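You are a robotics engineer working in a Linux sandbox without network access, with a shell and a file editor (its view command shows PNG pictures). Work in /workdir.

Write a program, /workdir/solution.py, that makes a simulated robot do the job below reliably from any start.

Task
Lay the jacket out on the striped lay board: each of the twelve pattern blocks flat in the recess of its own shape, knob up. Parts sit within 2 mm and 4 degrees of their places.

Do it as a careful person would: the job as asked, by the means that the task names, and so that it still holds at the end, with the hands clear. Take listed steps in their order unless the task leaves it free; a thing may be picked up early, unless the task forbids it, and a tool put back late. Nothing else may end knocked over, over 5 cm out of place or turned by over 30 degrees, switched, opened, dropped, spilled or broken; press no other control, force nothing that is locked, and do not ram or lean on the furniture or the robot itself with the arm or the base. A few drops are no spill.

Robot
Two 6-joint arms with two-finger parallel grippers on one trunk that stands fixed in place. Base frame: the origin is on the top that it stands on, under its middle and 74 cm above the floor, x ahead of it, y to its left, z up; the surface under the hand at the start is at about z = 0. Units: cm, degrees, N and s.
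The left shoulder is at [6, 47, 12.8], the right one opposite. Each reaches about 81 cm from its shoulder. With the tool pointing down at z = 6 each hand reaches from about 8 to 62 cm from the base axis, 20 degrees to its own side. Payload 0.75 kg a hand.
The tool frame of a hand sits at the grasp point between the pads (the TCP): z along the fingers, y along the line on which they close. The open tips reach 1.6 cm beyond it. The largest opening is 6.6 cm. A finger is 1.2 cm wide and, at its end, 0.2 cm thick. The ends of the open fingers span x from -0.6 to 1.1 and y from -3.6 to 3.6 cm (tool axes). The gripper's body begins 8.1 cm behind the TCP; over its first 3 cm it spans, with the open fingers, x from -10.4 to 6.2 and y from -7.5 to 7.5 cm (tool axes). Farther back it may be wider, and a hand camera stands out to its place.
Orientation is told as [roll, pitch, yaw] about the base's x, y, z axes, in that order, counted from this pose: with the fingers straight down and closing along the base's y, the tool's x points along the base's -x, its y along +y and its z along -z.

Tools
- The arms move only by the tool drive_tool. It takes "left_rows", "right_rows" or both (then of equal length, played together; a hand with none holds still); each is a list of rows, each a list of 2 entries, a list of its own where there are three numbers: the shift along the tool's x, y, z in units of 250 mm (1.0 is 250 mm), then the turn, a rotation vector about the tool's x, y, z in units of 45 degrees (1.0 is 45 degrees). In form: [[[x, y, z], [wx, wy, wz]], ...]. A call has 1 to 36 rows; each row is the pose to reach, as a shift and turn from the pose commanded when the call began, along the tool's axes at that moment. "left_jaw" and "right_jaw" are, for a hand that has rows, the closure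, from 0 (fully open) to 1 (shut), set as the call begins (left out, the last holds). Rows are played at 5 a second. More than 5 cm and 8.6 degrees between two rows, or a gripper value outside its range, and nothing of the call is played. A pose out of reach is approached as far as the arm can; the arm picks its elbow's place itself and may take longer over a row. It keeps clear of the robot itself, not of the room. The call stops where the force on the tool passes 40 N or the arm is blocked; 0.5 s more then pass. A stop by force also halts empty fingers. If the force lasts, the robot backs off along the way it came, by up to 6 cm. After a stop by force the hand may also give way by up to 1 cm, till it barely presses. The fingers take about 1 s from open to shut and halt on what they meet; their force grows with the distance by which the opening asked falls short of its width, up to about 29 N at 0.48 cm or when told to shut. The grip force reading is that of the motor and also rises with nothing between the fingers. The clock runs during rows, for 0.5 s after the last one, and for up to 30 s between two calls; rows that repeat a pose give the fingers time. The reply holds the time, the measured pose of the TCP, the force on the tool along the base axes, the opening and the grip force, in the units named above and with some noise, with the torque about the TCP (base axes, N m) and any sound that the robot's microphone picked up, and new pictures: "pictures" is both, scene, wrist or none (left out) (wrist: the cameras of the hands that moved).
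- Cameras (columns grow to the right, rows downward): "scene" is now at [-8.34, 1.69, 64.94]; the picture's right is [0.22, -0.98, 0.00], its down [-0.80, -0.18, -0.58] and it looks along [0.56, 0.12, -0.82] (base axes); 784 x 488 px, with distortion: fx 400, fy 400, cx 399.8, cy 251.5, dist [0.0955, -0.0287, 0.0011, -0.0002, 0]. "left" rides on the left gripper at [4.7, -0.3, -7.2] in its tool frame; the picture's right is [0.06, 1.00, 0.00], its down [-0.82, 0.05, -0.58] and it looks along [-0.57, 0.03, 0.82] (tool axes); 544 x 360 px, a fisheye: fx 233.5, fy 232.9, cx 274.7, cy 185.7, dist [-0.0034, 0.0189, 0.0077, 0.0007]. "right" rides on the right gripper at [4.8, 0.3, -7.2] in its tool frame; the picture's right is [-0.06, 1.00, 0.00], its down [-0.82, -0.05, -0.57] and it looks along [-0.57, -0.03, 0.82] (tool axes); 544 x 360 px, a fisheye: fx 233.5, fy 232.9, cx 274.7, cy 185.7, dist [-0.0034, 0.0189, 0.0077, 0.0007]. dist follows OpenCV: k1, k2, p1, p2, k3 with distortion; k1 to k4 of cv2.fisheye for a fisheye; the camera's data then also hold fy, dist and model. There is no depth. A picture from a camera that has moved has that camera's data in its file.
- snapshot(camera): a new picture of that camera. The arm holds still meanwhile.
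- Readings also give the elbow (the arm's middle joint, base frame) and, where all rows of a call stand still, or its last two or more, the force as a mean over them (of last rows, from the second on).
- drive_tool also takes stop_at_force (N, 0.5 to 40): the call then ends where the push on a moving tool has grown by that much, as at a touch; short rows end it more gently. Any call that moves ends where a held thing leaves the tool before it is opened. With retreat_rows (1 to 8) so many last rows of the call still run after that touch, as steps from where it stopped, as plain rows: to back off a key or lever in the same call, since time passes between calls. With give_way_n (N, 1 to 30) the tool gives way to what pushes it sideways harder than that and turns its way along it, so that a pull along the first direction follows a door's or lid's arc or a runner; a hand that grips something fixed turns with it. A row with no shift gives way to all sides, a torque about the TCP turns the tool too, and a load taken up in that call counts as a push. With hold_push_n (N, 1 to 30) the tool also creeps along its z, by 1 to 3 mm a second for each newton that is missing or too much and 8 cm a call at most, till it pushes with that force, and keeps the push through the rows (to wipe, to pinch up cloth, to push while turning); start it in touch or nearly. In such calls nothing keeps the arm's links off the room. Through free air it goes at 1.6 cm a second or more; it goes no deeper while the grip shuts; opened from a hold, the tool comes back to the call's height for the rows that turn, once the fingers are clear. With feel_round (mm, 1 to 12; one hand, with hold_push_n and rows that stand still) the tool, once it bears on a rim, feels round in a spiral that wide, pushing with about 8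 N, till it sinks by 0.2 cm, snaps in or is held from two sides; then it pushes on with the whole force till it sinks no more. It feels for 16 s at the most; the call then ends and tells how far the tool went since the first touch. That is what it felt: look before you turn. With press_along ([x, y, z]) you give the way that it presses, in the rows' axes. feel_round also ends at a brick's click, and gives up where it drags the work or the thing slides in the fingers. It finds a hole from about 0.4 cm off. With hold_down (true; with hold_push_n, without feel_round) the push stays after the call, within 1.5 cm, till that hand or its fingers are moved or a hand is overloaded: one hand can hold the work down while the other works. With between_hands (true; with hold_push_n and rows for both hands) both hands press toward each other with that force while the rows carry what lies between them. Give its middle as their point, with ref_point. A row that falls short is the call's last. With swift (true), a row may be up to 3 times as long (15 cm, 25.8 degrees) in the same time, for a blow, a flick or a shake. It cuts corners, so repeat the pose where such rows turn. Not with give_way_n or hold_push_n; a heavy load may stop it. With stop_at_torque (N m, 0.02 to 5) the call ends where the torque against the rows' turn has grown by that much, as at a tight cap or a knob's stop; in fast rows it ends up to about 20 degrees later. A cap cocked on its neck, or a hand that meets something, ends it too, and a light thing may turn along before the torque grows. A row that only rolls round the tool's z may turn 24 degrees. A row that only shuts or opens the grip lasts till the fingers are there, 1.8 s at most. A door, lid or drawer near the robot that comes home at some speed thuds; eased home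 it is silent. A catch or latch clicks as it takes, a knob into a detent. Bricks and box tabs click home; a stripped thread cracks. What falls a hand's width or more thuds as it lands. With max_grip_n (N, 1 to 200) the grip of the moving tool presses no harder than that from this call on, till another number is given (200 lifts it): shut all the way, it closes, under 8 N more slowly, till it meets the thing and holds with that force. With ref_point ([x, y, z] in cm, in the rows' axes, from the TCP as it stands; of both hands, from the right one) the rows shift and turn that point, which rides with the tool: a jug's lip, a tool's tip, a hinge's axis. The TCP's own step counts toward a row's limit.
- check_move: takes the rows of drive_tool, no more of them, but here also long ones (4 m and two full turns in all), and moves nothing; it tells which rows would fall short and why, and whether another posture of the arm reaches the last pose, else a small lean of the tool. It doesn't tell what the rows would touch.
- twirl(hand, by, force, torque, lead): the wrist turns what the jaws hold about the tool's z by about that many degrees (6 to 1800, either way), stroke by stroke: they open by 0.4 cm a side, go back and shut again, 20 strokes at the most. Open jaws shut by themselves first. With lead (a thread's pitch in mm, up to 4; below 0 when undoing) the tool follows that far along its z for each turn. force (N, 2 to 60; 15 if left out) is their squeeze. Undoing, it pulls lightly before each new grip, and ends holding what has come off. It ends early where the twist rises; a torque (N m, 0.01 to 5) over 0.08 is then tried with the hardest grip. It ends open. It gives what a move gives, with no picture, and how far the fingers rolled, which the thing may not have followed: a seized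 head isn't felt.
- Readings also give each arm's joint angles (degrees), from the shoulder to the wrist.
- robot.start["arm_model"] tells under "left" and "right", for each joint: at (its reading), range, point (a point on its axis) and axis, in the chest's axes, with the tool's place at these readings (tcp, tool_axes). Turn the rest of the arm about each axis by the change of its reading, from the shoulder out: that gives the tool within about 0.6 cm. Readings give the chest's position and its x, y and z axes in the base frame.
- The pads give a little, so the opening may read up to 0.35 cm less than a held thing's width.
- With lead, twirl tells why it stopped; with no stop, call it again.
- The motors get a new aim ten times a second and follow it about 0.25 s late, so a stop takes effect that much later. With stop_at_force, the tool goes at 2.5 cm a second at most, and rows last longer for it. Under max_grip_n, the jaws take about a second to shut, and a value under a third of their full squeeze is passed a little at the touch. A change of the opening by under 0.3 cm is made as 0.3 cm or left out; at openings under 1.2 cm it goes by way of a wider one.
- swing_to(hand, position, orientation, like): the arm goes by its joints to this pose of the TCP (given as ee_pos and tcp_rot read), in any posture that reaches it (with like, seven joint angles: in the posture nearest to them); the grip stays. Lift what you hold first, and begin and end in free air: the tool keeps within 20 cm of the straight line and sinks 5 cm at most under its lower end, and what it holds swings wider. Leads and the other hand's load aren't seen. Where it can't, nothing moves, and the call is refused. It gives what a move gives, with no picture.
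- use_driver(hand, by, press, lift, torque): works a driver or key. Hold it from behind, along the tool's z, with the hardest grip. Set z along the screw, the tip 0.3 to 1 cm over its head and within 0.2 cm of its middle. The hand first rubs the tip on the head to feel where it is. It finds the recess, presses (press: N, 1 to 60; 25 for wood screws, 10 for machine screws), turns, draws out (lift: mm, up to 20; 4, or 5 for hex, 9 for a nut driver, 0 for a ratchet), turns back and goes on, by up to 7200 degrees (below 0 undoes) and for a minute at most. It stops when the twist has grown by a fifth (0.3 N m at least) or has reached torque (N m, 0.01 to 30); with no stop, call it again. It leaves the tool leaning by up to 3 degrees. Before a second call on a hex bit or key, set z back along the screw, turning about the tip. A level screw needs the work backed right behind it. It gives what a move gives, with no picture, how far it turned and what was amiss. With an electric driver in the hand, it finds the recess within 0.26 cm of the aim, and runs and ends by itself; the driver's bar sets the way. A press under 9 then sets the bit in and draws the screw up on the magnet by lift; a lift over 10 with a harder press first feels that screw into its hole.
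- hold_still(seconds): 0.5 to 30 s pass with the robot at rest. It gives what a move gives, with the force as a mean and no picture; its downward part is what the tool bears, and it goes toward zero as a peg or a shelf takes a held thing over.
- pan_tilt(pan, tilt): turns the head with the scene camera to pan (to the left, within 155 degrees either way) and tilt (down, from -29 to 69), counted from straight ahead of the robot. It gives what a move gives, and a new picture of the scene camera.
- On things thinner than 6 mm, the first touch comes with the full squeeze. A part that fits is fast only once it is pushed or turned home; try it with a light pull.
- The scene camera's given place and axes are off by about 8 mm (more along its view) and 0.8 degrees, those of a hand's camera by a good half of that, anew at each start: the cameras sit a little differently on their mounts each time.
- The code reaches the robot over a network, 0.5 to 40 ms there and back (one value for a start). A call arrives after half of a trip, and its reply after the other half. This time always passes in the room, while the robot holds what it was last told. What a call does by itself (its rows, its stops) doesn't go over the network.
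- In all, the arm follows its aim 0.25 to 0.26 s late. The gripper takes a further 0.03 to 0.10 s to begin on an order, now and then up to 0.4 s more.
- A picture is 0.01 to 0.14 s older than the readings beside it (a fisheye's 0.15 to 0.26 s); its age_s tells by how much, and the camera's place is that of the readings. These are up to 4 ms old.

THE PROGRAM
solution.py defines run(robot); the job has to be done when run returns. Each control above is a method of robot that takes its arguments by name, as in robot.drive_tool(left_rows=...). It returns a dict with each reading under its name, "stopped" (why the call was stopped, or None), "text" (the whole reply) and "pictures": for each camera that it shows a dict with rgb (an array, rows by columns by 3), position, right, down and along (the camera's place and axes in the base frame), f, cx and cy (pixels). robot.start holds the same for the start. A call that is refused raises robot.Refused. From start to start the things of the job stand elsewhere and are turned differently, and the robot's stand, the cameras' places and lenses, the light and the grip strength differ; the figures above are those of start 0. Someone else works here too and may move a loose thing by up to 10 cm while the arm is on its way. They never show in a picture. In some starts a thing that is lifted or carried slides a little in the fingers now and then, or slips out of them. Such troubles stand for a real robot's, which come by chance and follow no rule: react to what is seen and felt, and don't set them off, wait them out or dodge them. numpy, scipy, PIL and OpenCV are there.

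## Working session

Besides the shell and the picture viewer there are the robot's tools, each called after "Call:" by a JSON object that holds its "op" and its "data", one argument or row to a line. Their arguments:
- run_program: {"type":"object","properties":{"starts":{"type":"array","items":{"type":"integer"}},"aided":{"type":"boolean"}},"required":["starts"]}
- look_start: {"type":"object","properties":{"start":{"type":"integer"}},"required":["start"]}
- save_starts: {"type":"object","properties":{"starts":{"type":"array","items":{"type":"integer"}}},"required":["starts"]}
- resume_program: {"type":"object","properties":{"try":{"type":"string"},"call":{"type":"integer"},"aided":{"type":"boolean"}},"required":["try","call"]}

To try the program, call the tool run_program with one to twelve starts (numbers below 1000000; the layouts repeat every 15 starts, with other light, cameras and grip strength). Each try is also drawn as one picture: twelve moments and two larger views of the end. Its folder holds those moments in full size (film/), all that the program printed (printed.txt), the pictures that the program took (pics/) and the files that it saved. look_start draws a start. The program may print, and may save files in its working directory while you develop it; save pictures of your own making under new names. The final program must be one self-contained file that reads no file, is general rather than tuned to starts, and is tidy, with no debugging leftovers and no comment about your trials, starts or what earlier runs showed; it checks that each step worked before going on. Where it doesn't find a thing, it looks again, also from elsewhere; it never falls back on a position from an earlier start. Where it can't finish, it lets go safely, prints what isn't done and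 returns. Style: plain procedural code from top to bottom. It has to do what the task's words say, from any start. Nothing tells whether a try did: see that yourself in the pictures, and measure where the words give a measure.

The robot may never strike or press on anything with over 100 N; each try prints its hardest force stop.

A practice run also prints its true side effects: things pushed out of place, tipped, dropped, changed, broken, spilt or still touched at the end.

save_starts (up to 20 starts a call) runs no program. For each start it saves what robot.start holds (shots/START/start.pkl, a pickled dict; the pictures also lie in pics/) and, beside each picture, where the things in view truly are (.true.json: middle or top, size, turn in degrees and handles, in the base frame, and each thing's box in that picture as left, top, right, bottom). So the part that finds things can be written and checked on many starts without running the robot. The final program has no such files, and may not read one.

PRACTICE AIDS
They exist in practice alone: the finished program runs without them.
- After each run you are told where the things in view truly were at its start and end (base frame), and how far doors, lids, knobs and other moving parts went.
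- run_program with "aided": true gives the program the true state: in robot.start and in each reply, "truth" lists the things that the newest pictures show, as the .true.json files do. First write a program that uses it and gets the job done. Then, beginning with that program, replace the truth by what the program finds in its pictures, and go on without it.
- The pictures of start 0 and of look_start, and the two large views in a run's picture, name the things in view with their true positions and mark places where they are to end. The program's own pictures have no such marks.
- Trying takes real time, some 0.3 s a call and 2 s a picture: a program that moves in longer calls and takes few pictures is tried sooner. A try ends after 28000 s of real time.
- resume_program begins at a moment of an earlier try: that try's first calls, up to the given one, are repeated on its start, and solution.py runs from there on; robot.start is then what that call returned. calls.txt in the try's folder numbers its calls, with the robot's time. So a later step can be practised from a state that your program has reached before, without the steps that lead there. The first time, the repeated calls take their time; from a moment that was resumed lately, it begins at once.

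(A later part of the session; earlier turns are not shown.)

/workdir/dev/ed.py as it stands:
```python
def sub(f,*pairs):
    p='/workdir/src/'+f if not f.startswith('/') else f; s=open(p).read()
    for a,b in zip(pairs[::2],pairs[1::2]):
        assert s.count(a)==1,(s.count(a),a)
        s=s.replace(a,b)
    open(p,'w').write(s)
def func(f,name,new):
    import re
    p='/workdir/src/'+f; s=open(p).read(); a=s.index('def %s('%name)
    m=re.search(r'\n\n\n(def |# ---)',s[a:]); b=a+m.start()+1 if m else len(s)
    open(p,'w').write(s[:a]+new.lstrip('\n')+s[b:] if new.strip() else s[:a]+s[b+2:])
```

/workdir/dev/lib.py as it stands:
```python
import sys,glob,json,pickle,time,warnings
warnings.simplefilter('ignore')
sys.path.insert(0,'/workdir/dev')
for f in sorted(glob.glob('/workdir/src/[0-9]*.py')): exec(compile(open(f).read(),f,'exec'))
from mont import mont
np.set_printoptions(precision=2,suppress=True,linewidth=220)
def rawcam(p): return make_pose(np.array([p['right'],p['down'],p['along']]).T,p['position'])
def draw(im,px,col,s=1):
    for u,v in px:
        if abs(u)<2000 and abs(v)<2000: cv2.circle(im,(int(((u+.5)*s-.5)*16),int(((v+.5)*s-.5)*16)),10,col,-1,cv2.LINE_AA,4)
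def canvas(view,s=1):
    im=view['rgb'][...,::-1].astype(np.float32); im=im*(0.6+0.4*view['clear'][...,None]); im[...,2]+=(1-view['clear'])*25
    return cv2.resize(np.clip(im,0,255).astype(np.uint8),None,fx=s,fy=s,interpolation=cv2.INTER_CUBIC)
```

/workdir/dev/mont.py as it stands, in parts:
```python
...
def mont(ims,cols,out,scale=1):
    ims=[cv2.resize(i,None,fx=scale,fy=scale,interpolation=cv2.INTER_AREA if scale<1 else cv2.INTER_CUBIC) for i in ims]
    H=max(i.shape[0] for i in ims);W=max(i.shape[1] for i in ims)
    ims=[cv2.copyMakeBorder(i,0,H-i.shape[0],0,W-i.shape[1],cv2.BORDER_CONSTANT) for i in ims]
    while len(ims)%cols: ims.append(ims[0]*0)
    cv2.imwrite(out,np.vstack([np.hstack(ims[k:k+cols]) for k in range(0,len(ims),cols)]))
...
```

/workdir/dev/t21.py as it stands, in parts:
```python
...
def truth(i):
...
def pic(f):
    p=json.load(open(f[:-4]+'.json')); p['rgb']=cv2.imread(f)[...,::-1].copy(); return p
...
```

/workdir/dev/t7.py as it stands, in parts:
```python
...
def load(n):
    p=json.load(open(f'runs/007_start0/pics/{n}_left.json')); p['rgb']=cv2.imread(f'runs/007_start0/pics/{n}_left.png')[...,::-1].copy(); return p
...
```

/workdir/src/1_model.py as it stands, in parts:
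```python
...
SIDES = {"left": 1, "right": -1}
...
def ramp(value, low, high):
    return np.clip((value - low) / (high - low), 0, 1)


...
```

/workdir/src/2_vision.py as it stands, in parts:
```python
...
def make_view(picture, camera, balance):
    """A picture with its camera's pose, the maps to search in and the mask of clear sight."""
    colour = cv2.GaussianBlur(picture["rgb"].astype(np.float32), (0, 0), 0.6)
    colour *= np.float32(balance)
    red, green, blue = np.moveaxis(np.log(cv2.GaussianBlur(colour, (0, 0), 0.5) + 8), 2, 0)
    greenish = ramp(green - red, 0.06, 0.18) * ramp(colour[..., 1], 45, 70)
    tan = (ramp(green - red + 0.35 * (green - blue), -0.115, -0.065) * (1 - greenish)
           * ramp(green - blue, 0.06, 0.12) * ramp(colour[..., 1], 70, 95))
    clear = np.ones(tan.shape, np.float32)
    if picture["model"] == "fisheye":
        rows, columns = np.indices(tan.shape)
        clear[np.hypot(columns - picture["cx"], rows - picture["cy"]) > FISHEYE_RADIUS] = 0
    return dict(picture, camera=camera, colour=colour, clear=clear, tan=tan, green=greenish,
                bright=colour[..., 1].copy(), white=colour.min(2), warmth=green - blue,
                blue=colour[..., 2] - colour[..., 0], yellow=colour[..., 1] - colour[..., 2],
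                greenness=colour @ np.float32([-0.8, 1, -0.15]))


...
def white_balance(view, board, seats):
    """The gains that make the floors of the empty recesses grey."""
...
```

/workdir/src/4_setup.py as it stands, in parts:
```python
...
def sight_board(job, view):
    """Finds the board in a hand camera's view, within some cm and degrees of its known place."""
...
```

View /workdir/v/a.png

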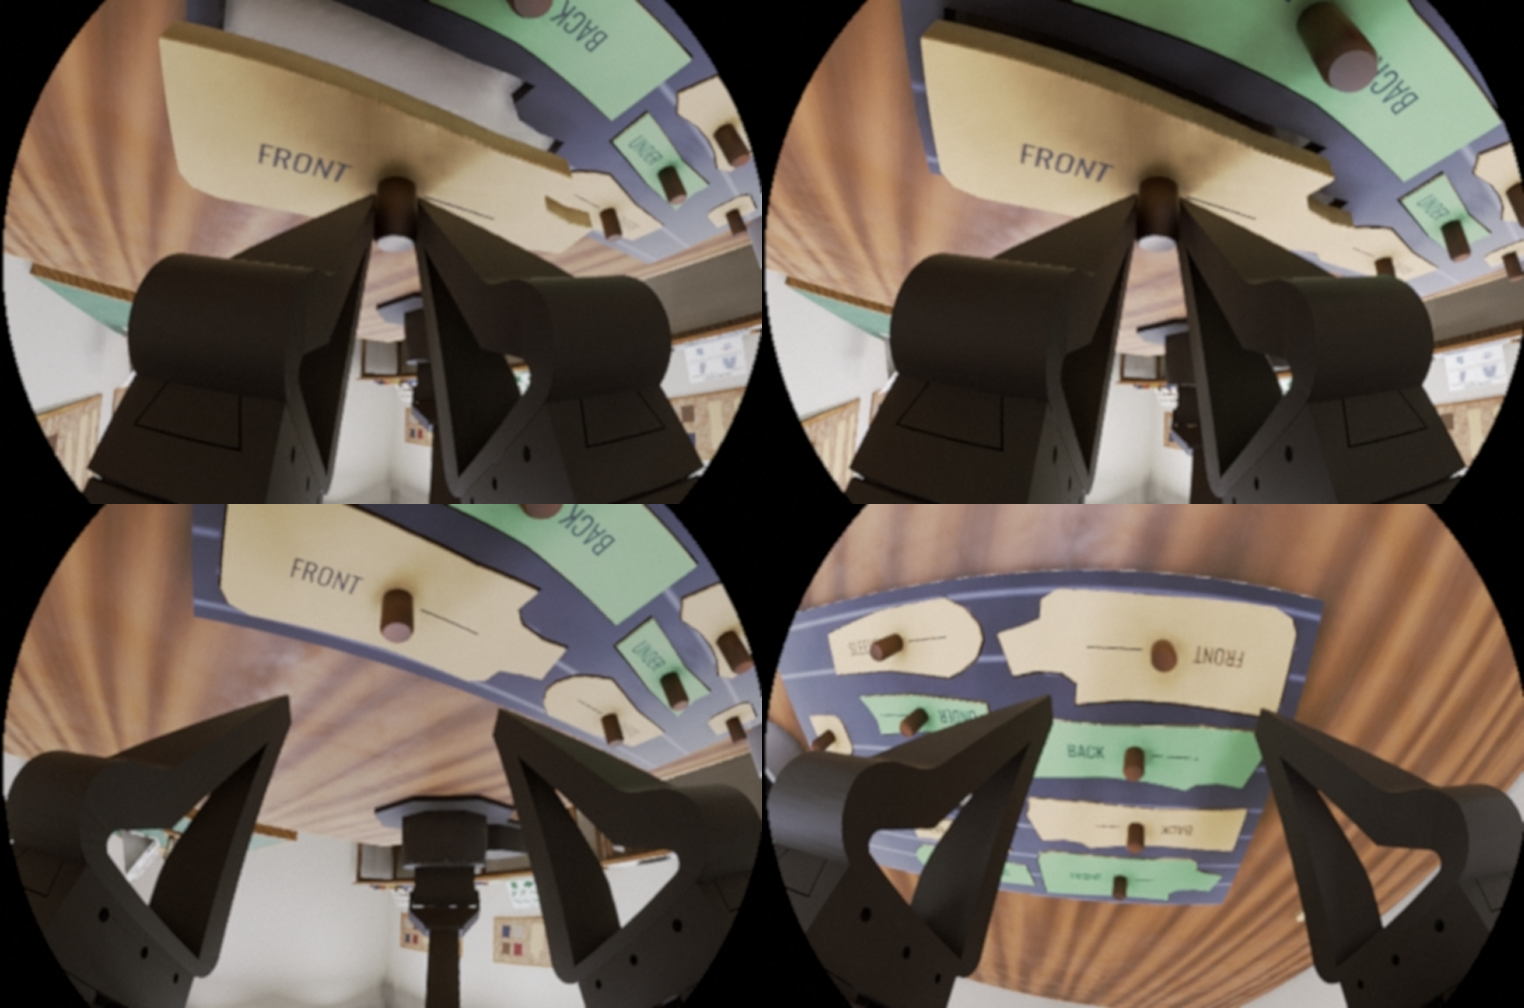

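```bash
cd /workdir && cat dev/t21.py | head -40; cat runs/012_start9/pics/380_left.json | head -c 900
```

```text
exec(open('/workdir/dev/lib.py').read())
KN={1:0,4:1,2:2,3:3,5:4,10:5,6:6,9:7,7:8,8:9,11:10,12:11}
FL={2,5,9,4,11,12}
seats=build_seats(); kinds=[s['kind'] for s in seats[:11]]
def truth(i):
    tr=json.load(open(f'/workdir/shots/{i}/pics/000_scene.true.json')); tr=tr if isinstance(tr,list) else tr['things']
    if len(tr)<13:
        tr=json.load(open(f'/workdir/shots/{i%15}/pics/000_scene.true.json')); tr=tr if isinstance(tr,list) else tr['things']
    B=level_pose(*tr[0]['centre'][:2],BOARD_TOP,tr[0]['yaw']*DEG); out=[]
    for k in range(1,13):
        kind=seats[KN[k]]['kind']; o=kind['outline']; c=(o.max(0)+o.min(0))/2
        out.append({'kind':kind,'pose':level_pose(*tr[k]['centre'][:2],PLATE,(tr[k]['yaw']+180*(k in FL))*DEG)@level_pose(-c[0],-c[1],0)})
    return B,out
def pic(f):
    p=json.load(open(f[:-4]+'.json')); p['rgb']=cv2.imread(f)[...,::-1].copy(); return p
def head(i,p=None):
    p=p or pickle.load(open(f'/workdir/shots/{i}/start.pkl','rb'))['pictures']['scene']; B,T=truth(i)
    v=make_view(p,rawcam(p),[1,1,1]); b=seek_board(v,seats,B[:2,3]-30,(60,60),yaw_of(B)+np.arange(-6,7,2)*DEG); f=fit_board(v,b,seats,(5,4,3,2,2),[2,2,2,.03,.03,.06])
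    return make_view(p,B@inv(f['pose'])@rawcam(p),white_balance(v,f['pose'],seats)),B,T
def knob_dark(view,kind,pose):
    knob=sample(view['bright'],pixels_of(view,pose,[(0,0,z) for z in (.5,.8,1.1)])).mean()
    top=np.median(sample(view['bright'],pixels_of(view,pose,kind['edge'][0]*.75)))
    return knob/top
if __name__=='__main__':
    rows=[]
    for i in map(int,sys.argv[1:]):
        v,B,T=head(i); t0=time.time()
        c=[k for k in seek_blocks(v,kinds,(-35,-70),(120,140),PLATE,.25) if k['rank']>.25]; t1=time.time()
        for k in c:
            f=fit_block(v,k['kind'],k['pose'],[.6,.6,.01,.002,.002,6*DEG],(3,))
            t=min(T,key=lambda t:norm(t['pose'][:2,3]-f['pose'][:2,3])); d=norm(t['pose'][:2,3]-f['pose'][:2,3])
            dy=abs(wrapped(yaw_of(f['pose'])-yaw_of(t['pose'])))/DEG
            if 'belt' in t['kind']['name']: dy=min(dy,180-dy)
            rows.append((i,[x is t for x in T].index(True) if d<6 else -1,k['kind']['name'],t['kind']['name'],d,dy,k['score'],k['rank'],f['share'],f['count'],knob_dark(v,k['kind'],f['pose']),*f['pose'][:2,3]))
        print(i,len(c),'%.1f %.1f'%(t1-t0,time.time()-t1),flush=True)
    pickle.dump(rows,open(f'/tmp/rows{sys.argv[1]}.pkl','wb'))
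{"position": [41.1, 12.57, 12.53], "right": [-0.8603, -0.5092, 0.0225], "down": [-0.1785, 0.3424, 0.9224], "along": [-0.4773, 0.7896, -0.3856], "f": 233.5, "cx": 274.7, "cy": 185.7, "fy": 232.9, "dist": [-0.0034, 0.0189, 0.0077, 0.0007], "model": "fisheye", "age_s": 0.231}
```

```bash
cd /workdir && cat > dev/t31.py <<'E'
exec(open('/workdir/dev/t21.py').read().split("if __name__")[0])
def balance_of(run,arm):
    i=int(run.split('start')[-1]); B,_=truth(i%15)
    fs=sorted(glob.glob(run+'/pics/*_%s.png'%arm))[2:6]; out=[]
    for f in fs:
        p=pic(f); v=make_view(p,rawcam(p),[1,1,1]); fit=sight_board({'board':B,'seats':seats},v)
        if fit['count']>200: out.append(white_balance(v,fit['pose'],seats))
    return out
if __name__=='__main__':
    BAL={}
    for run in sorted(glob.glob('/workdir/runs/012*')):
        for arm in SIDES:
            o=balance_of(run,arm); BAL[run,arm]=o[-1] if o else np.ones(3); print(run[-8:],arm,*o)
    pickle.dump(BAL,open('/tmp/bal.pkl','wb'))
E
python3 dev/t31.py
```

```text
_start10 left [0.98 0.99 1.03] [0.98 0.99 1.03] [0.99 0.99 1.02] [0.98 0.99 1.03]
_start10 right [0.99 1.   1.  ] [0.99 1.   1.01] [0.99 1.   1.01] [0.98 1.   1.01]
_start11 left [0.96 1.   1.04] [0.96 1.   1.05] [0.96 1.   1.04] [0.96 1.   1.04]
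_start11 right [1.   0.99 1.01] [1.   0.99 1.  ] [1.   0.99 1.01] [0.99 0.99 1.02]
_start12 left [0.97 0.99 1.04] [0.97 0.99 1.04] [0.97 0.99 1.04] [0.97 0.99 1.04]
_start12 right [0.95 0.99 1.07] [0.95 0.99 1.07] [0.95 0.99 1.07] [0.94 0.99 1.08]
_start13 left [0.94 1.01 1.05] [0.94 1.01 1.06] [0.95 1.   1.04] [0.94 1.01 1.06]
_start13 right [1.02 1.   0.98] [1.02 1.   0.99] [1.01 1.   0.99] [1.02 1.   0.98]
_start14 left [0.89 1.02 1.13] [0.89 1.02 1.12] [0.88 1.02 1.13] [0.89 1.02 1.13]
_start14 right [0.99 1.   1.01] [1.   1.   1.01] [1. 1. 1.] [1.   1.   1.01]
_start15 left [0.97 1.   1.03] [0.97 1.   1.03] [0.97 1.01 1.03] [0.97 1.   1.03]
_start15 right [0.98 1.   1.02] [0.98 1.   1.02] [0.98 1.   1.02] [0.97 1.   1.02]
2_start4 left [0.99 0.99 1.02] [0.99 0.99 1.02] [0.99 0.99 1.01] [0.99 0.99 1.02]
2_start4 right [1.01 0.99 1.  ] [1.02 0.99 1.  ] [1.01 0.99 1.  ] [1.01 0.99 1.01]
2_start5 left [1.04 1.   0.96] [1.04 0.99 0.98] [1.03 1.   0.97] [1.04 1.   0.97]
2_start5 right [0.96 1.01 1.04] [0.96 1.01 1.04] [0.96 1.01 1.04] [0.96 1.   1.05]
2_start6 left [0.99 0.99 1.02] [0.99 0.99 1.02] [0.99 0.99 1.02] [0.99 0.99 1.02]
2_start6 right [1.04 0.99 0.97] [1.04 1.   0.97] [1.04 0.99 0.97] [1.03 0.99 0.98]
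2_start7 left [0.97 0.99 1.04] [0.97 0.99 1.04] [0.97 0.99 1.04] [0.97 0.99 1.04]
2_start7 right [0.99 1.   1.01] [0.99 1.   1.01] [0.99 1.   1.01] [0.98 0.99 1.03]
2_start8 left [0.98 1.   1.03] [0.97 0.99 1.04] [0.97 1.   1.03] [0.98 1.   1.03]
2_start8 right [0.98 0.99 1.03] [0.98 1.   1.02] [0.98 1.   1.03] [0.98 0.99 1.03]
2_start9 left [0.98 1.   1.01] [0.97 1.   1.03] [0.99 1.   1.01] [0.98 1.   1.02]
2_start9 right [0.98 1.01 1.02] [0.97 1.01 1.02] [0.98 1.01 1.02] [0.97 1.01 1.02]
```

```bash
cd /workdir && cat > dev/t32.py <<'E'
exec(open('/workdir/dev/t21.py').read().split("if __name__")[0])
BAL=pickle.load(open('/tmp/bal.pkl','rb'))
ims=[]
for r,f in [('9','380_left'),('9','388_left'),('9','369_left'),('9','444_left'),('10',None),('14',None)]:
    run='/workdir/runs/012_start'+r
    f=run+'/pics/'+f+'.png' if f else sorted(glob.glob(run+'/pics/*_right.png'))[-2]
    p=pic(f); v=make_view(p,rawcam(p),BAL[run,f.split('_')[-1][:-4]])
    red,green,blue=np.moveaxis(np.log(v['colour']+8),2,0)
    s=green-red+.35*(green-blue)
    ims+=[p['rgb'][...,::-1].copy(),np.uint8(np.dstack([v['tan']*0,v['green'],v['tan']])*255),cv2.applyColorMap(np.uint8(255*ramp(s,-.3,.1)),cv2.COLORMAP_JET)]
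mont(ims,3,'/workdir/v/a.png',0.9)
E
python3 dev/t32.py
```

```text
(no output)
```

View /workdir/v/a.png

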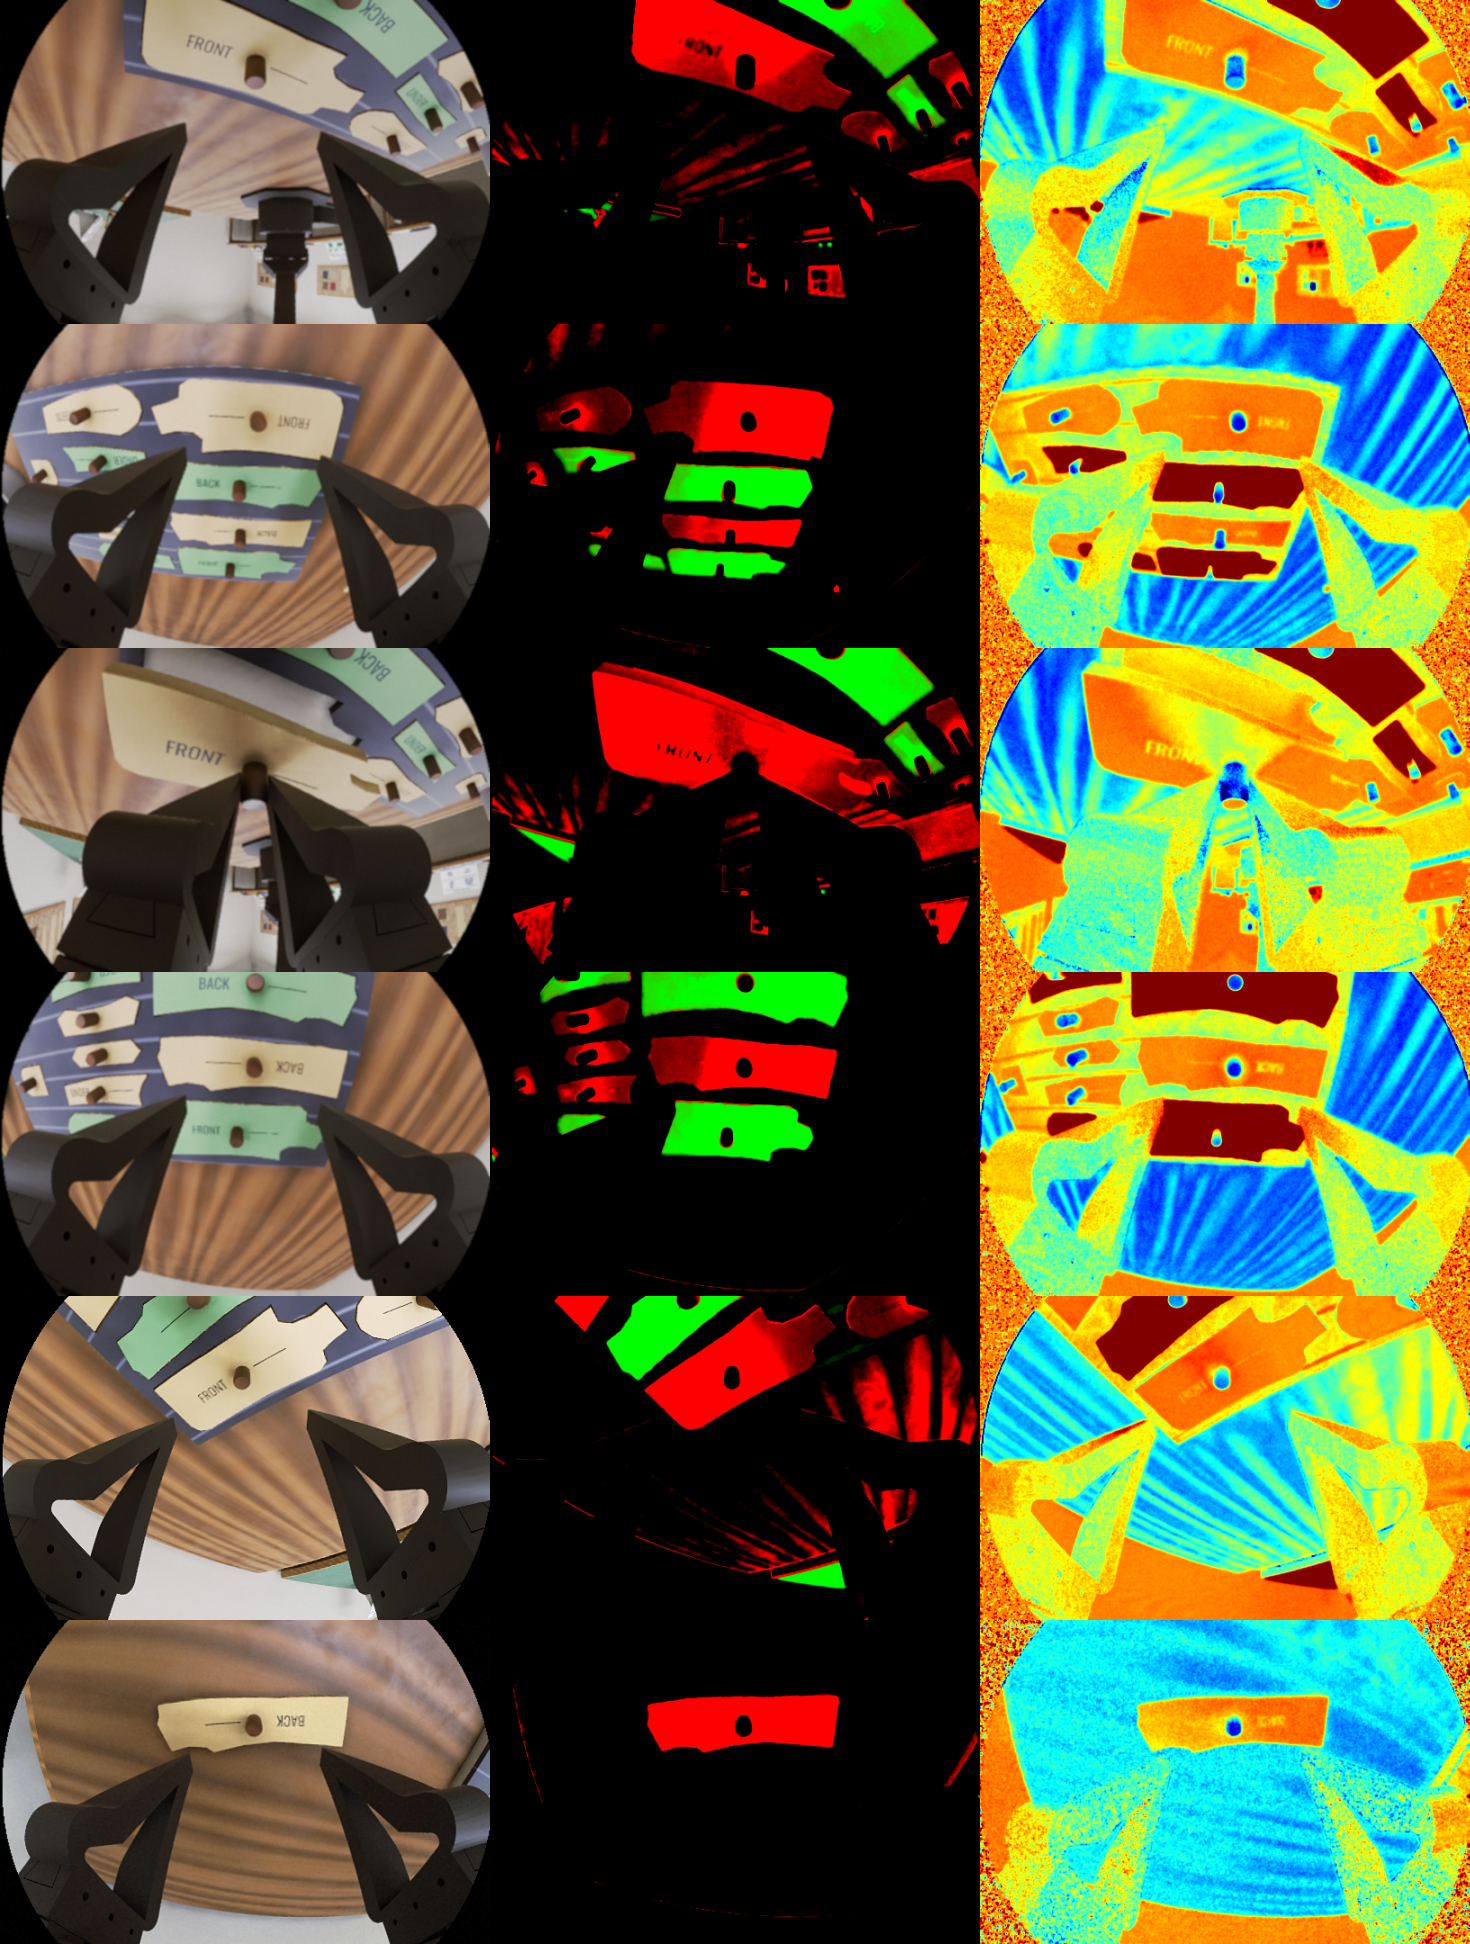

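```bash
cd /workdir && cat > dev/t33.py <<'E'
exec(open('/workdir/dev/t21.py').read().split("if __name__")[0])
BAL=pickle.load(open('/tmp/bal.pkl','rb'))
import matplotlib
E
python3 -c "import matplotlib" 2>&1; cat > dev/t33.py <<'E'
exec(open('/workdir/dev/t21.py').read().split("if __name__")[0])
BAL=pickle.load(open('/tmp/bal.pkl','rb'))
ims=[]
for run in sorted(glob.glob('/workdir/runs/012*')):
  for arm in SIDES:
    H=np.zeros((200,200))
    for f in sorted(glob.glob(run+'/pics/*_%s.png'%arm))[2:]:
        p=pic(f); c=cv2.GaussianBlur(p['rgb'].astype(np.float32),(0,0),.8)*np.float32(BAL[run,arm]); c=c[:170,80:470]
        red,green,blue=np.moveaxis(np.log(c+8),2,0)
        gx=np.hypot(cv2.Sobel(green,-1,1,0),cv2.Sobel(green,-1,0,1)); m=(c[...,1]>90)&(gx<.15)
        H+=np.histogram2d((green-blue)[m],(red-green)[m],200,[[-.15,.45],[-.2,.4]])[0]
    im=cv2.applyColorMap(np.uint8(255*ramp(np.log(H+1),1,10)),cv2.COLORMAP_INFERNO)[::-1].copy(); im=cv2.resize(im,(300,300))
    P=lambda rg,gb:(int((rg+.2)*500),int(300-(gb+.15)*500))
    cv2.line(im,P(-.2,.09),P(.4,.09),(0,255,0),1); cv2.line(im,P(.09-.35*.15,-.15),P(.09+.35*.45,.45),(0,255,0),1); cv2.circle(im,P(0,0),3,(255,255,0),-1)
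    cv2.putText(im,run[-7:]+arm,(5,15),0,.5,(255,255,255)); ims.append(im)
mont(ims,6,'/workdir/v/a.png',1)
E
python3 dev/t33.py
```

```text
Traceback (most recent call last):
  File "<string>", line 1, in <module>
    import matplotlib
ModuleNotFoundError: No module named 'matplotlib'
```

View /workdir/v/a.png

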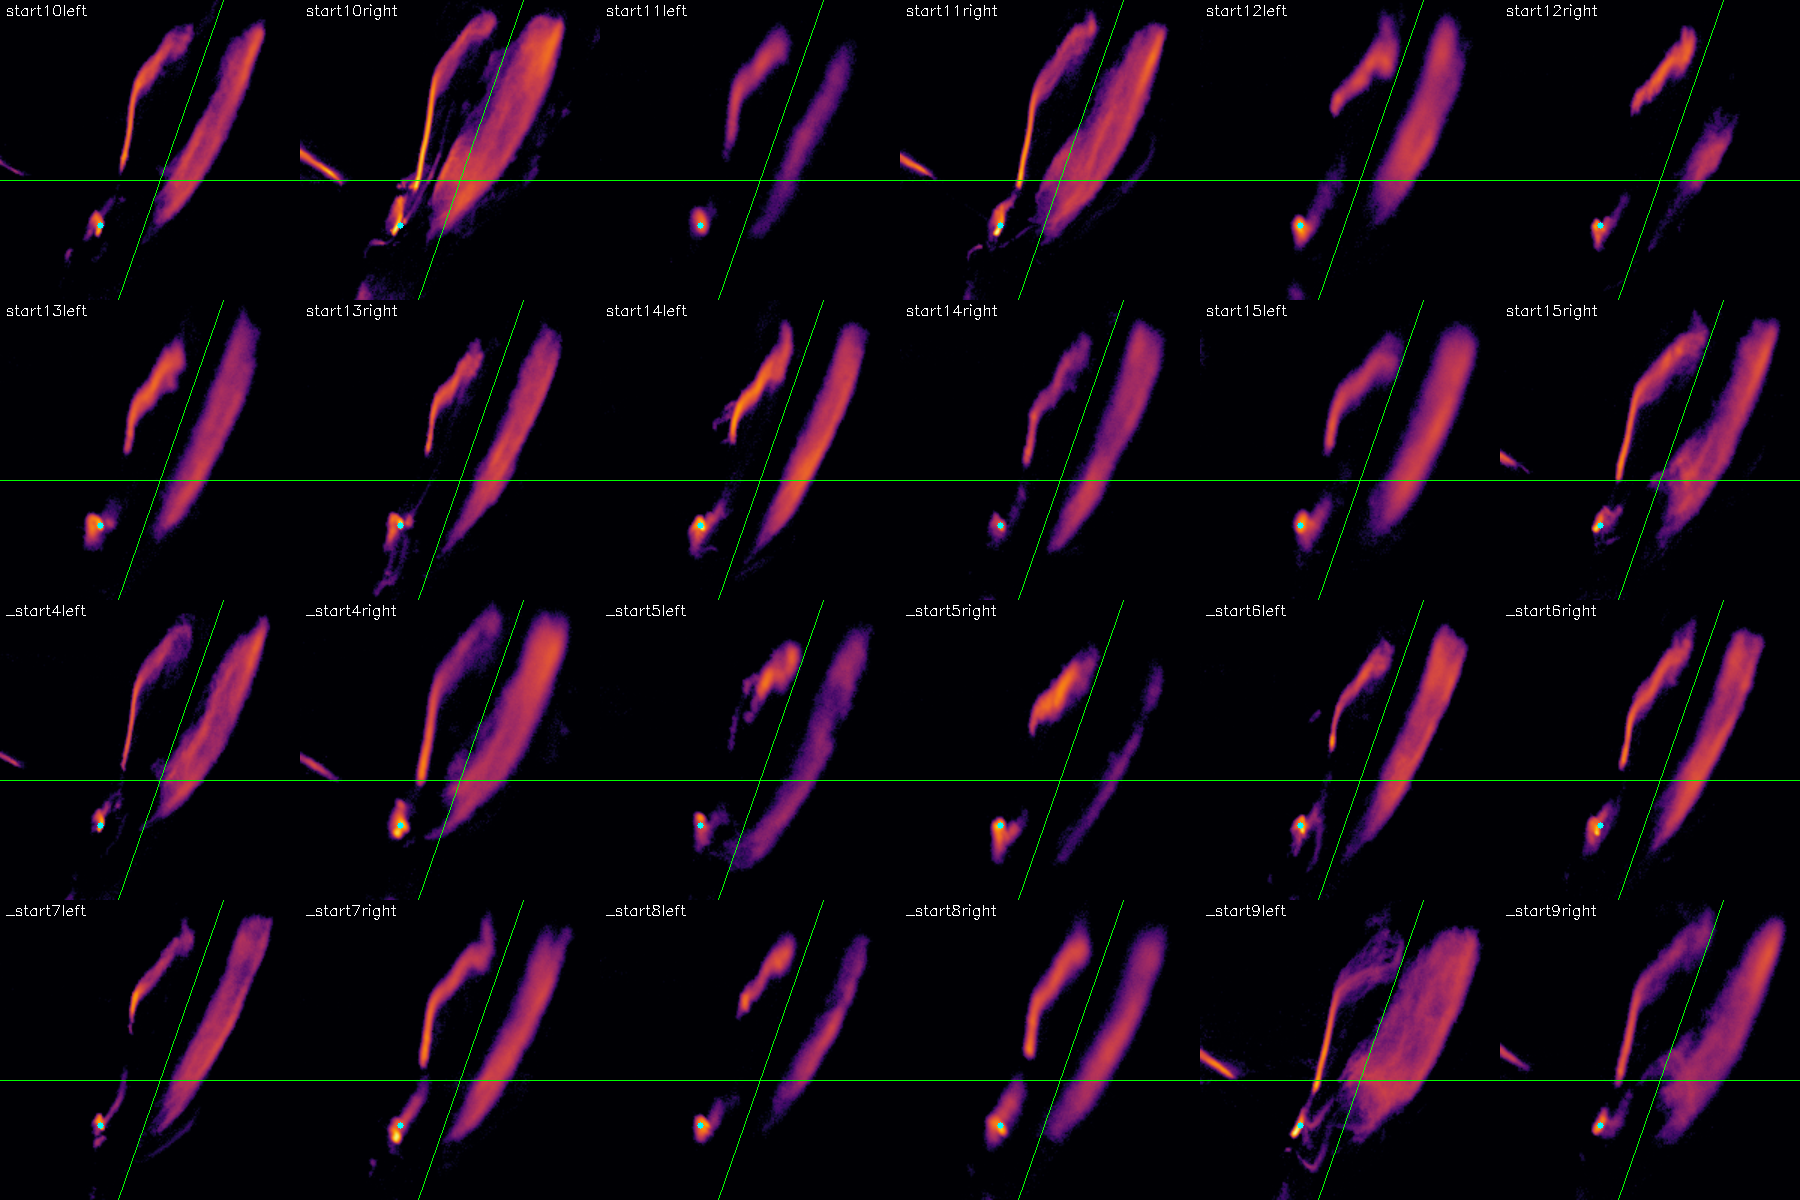

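```bash
cd /workdir && cat dev/t23.py; (python3 dev/t23.py $(seq 0 2 54) > /tmp/s_old0.txt & python3 dev/t23.py $(seq 1 2 54) > /tmp/s_old1.txt; wait); cat /tmp/s_old0.txt /tmp/s_old1.txt | sort -n | cut -c1-220
```

```text
import sys; A=sys.argv[1:]; __name__='x'
exec(open('/workdir/dev/t21.py').read()); exec(open('/workdir/dev/dbg.py').read().replace('plain_run = run','plain_run=0')); dbg=lambda *a:0
for i in A:
    p=None
    if ':' in i: i,f=i.split(':'); p=pic(f)
    v,B,T=head(int(i),p); job={'board':B,'seats':seats,'loose':[],'bare':[],'arms':[{'side':1},{'side':-1}]}; t0=time.time()
    out=[]
    for least in (.62,.42):
        n=len(job['loose'])
        if missing_kinds(job): list_blocks(job,v,(-35,-70),(120,140),least)
        for b in job['loose'][n:]:
            t=min(T,key=lambda t:norm(t['pose'][:2,3]-b['pose'][:2,3])); d=norm(t['pose'][:2,3]-b['pose'][:2,3]); dy=abs(wrapped(yaw_of(b['pose'])-yaw_of(t['pose'])))/DEG
            if 'belt' in t['kind']['name']: dy=min(dy,180-dy)
            if d>1 or dy>8 or t['kind']['name']!=b['kind']['name']: out.append('%s/%s r%.2f d%.1f y%d'%(b['kind']['name'],t['kind']['name'],b['rank'],d,dy))
    print(i,len(job['loose']),'%.0fs'%(time.time()-t0),*out,flush=True)
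0 11 8s
1 12 6s tan pocket/green forepart r0.53 d29.7 y14
2 10 5s
3 12 11s
4 10 7s tan pocket/tan pocket r0.73 d0.2 y82
5 10 5s
6 10 6s
7 11 5s
8 9 5s
9 12 6s
10 11 7s tan pocket/tan pocket r0.59 d0.3 y161
11 12 7s
12 9 5s
13 12 6s
14 12 5s
15 9 5s
16 10 5s
17 11 5s
18 12 9s
19 11 5s tan pocket/tan pocket r0.68 d0.4 y84
20 11 5s tan pocket/tan pocket r0.55 d0.6 y76
21 10 4s tan pocket/tan pocket r0.70 d0.1 y90
22 12 5s
23 9 6s
24 12 7s tan pocket/tan pocket r0.52 d0.8 y91
25 10 5s
26 12 6s
27 11 12s tan collar/tan collar r0.56 d0.6 y8
28 12 13s
29 12 5s
30 10 5s
31 11 5s
32 10 7s
33 12 14s
34 11 6s tan pocket/tan pocket r0.55 d0.3 y97 tan pocket/green forepart r0.46 d30.9 y64
35 11 6s tan pocket/tan pocket r0.73 d0.5 y166
36 11 6s
37 11 7s
38 10 5s
39 11 6s tan pocket/tan pocket r0.83 d0.1 y173 tan collar/tan collar r0.44 d0.4 y12
40 12 8s tan pocket/tan pocket r0.61 d0.6 y91
41 12 5s
42 10 9s
43 12 8s
44 12 4s
45 11 7s tan pocket/tan pocket r0.87 d0.6 y179
46 10 4s
47 11 5s tan pocket/tan pocket r0.42 d0.3 y171
48 12 9s
49 11 6s tan pocket/tan pocket r0.75 d0.3 y83
50 11 6s tan pocket/tan pocket r0.61 d0.1 y32 tan undersleeve/tan undersleeve r0.43 d0.6 y176
51 11 5s
52 11 4s
53 9 6s tan pocket/tan pocket r0.54 d0.2 y167
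54 9 7s
```

```bash
cd /workdir && python3 - <<'E'
exec(open('dev/ed.py').read())
sub('2_vision.py','''    tan = (ramp(green - red + 0.35 * (green - blue), -0.115, -0.065) * (1 - greenish)
           * ramp(green - blue, 0.06, 0.12) * ramp(colour[..., 1], 70, 95))''','''    tan = (ramp(green - red + 0.52 * (green - blue), -0.07, -0.025) * (1 - greenish)
           * ramp(green - blue, 0.04, 0.085) * ramp(colour[..., 1], 70, 95))''')
E
(python3 dev/t23.py $(seq 0 2 54) > /tmp/s_new0.txt & python3 dev/t23.py $(seq 1 2 54) > /tmp/s_new1.txt; wait); paste <(cat /tmp/s_old?.txt | sort -n | cut -d' ' -f2) <(cat /tmp/s_new?.txt | sort -n | cut -c1-220)
```

```text
11	0 11 8s tan pocket/tan pocket r0.57 d0.8 y92
12	1 12 6s tan pocket/green forepart r0.53 d29.3 y74
10	2 10 5s
12	3 12 11s
10	4 10 6s tan pocket/tan pocket r0.70 d0.2 y82
10	5 10 5s
10	6 10 6s
11	7 11 5s
9	8 9 5s
12	9 12 7s tan pocket/tan pocket r0.62 d0.5 y92 tan undersleeve/tan undersleeve r0.47 d0.4 y176
11	10 10 6s tan pocket/tan pocket r0.60 d0.3 y161
12	11 12 7s tan pocket/tan pocket r0.63 d0.1 y102
9	12 9 5s
12	13 12 11s
12	14 12 5s
9	15 9 5s
10	16 10 5s
11	17 11 6s
12	18 12 9s
11	19 11 5s tan pocket/tan pocket r0.65 d0.3 y96
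11	20 11 5s tan pocket/tan pocket r0.57 d0.7 y74
10	21 10 4s tan pocket/tan pocket r0.70 d0.1 y90
12	22 12 5s
9	23 9 6s
12	24 12 6s tan pocket/tan pocket r0.52 d0.8 y91
10	25 10 5s
12	26 12 6s
11	27 11 13s tan collar/tan collar r0.53 d0.6 y8
12	28 12 14s
12	29 12 6s
10	30 10 5s
11	31 11 5s
10	32 10 8s
12	33 12 7s
11	34 10 7s tan pocket/tan pocket r0.54 d0.3 y98
11	35 11 6s tan pocket/tan pocket r0.67 d0.5 y158
11	36 11 6s tan belt/tan belt r0.45 d0.6 y8
11	37 11 7s
10	38 10 6s
11	39 11 6s tan pocket/tan pocket r0.83 d0.1 y173 tan collar/tan collar r0.44 d0.4 y12
12	40 12 9s tan pocket/tan pocket r0.53 d0.6 y93
12	41 12 6s
10	42 10 10s tan pocket/tan pocket r0.89 d0.2 y178
12	43 12 8s
12	44 12 5s
11	45 10 8s
10	46 10 5s
11	47 10 6s
12	48 12 11s
11	49 11 7s tan pocket/tan pocket r0.74 d0.3 y83
11	50 11 8s tan undersleeve/tan undersleeve r0.43 d0.7 y176
11	51 11 6s
11	52 11 5s
9	53 9 7s tan pocket/tan pocket r0.55 d0.2 y167
9	54 9 7s
```

```bash
cd /workdir && python3 - <<'E'
exec(open('dev/ed.py').read())
sub('2_vision.py','''    tan = (ramp(green - red + 0.52 * (green - blue), -0.07, -0.025) * (1 - greenish)
           * ramp(green - blue, 0.04, 0.085) * ramp(colour[..., 1], 70, 95))''','''    reddest = np.minimum(0.09 + 0.35 * (green - blue), 0.9 * (green - blue))
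    tan = (ramp(reddest - (red - green), -0.025, 0.025) * (1 - greenish)
           * ramp(green - blue, 0.04, 0.085) * ramp(colour[..., 1], 70, 95))''')
E
(python3 dev/t23.py $(seq 0 2 54) > /tmp/s_new0.txt & python3 dev/t23.py $(seq 1 2 54) > /tmp/s_new1.txt; wait); paste <(cat /tmp/s_old?.txt | sort -n | cut -d' ' -f2) <(cat /tmp/s_new?.txt | sort -n | cut -c1-220) | awk '$1!=$3 || NF>4'; sed -i 's/,cv2.applyColorMap.*\]$/]/; s/mont(ims,3/mont(ims,4/' dev/t32.py; python3 dev/t32.py
```

```text
12	1 12 6s tan pocket/green forepart r0.53 d29.7 y14
10	4 10 6s tan pocket/tan pocket r0.73 d0.2 y82
11	10 11 6s tan pocket/tan pocket r0.59 d0.3 y161
11	19 11 5s tan pocket/tan pocket r0.68 d0.4 y84
11	20 11 5s tan pocket/tan pocket r0.55 d0.6 y76
10	21 10 4s tan pocket/tan pocket r0.70 d0.1 y90
12	24 12 7s tan pocket/tan pocket r0.52 d0.8 y91
11	27 11 12s tan collar/tan collar r0.56 d0.6 y8
11	34 11 6s tan pocket/tan pocket r0.55 d0.3 y97 tan pocket/green forepart r0.46 d30.8 y64
11	35 11 6s tan pocket/tan pocket r0.73 d0.5 y166
11	39 11 6s tan pocket/tan pocket r0.83 d0.1 y173 tan collar/tan collar r0.44 d0.4 y12
12	40 12 8s tan pocket/tan pocket r0.61 d0.6 y91
11	45 11 7s tan pocket/tan pocket r0.87 d0.6 y179
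11	47 11 6s tan pocket/tan pocket r0.42 d0.3 y171
11	49 11 6s tan pocket/tan pocket r0.75 d0.3 y83
11	50 11 6s tan pocket/tan pocket r0.61 d0.1 y32 tan undersleeve/tan undersleeve r0.43 d0.6 y176
9	53 9 6s tan pocket/tan pocket r0.53 d0.2 y167
```

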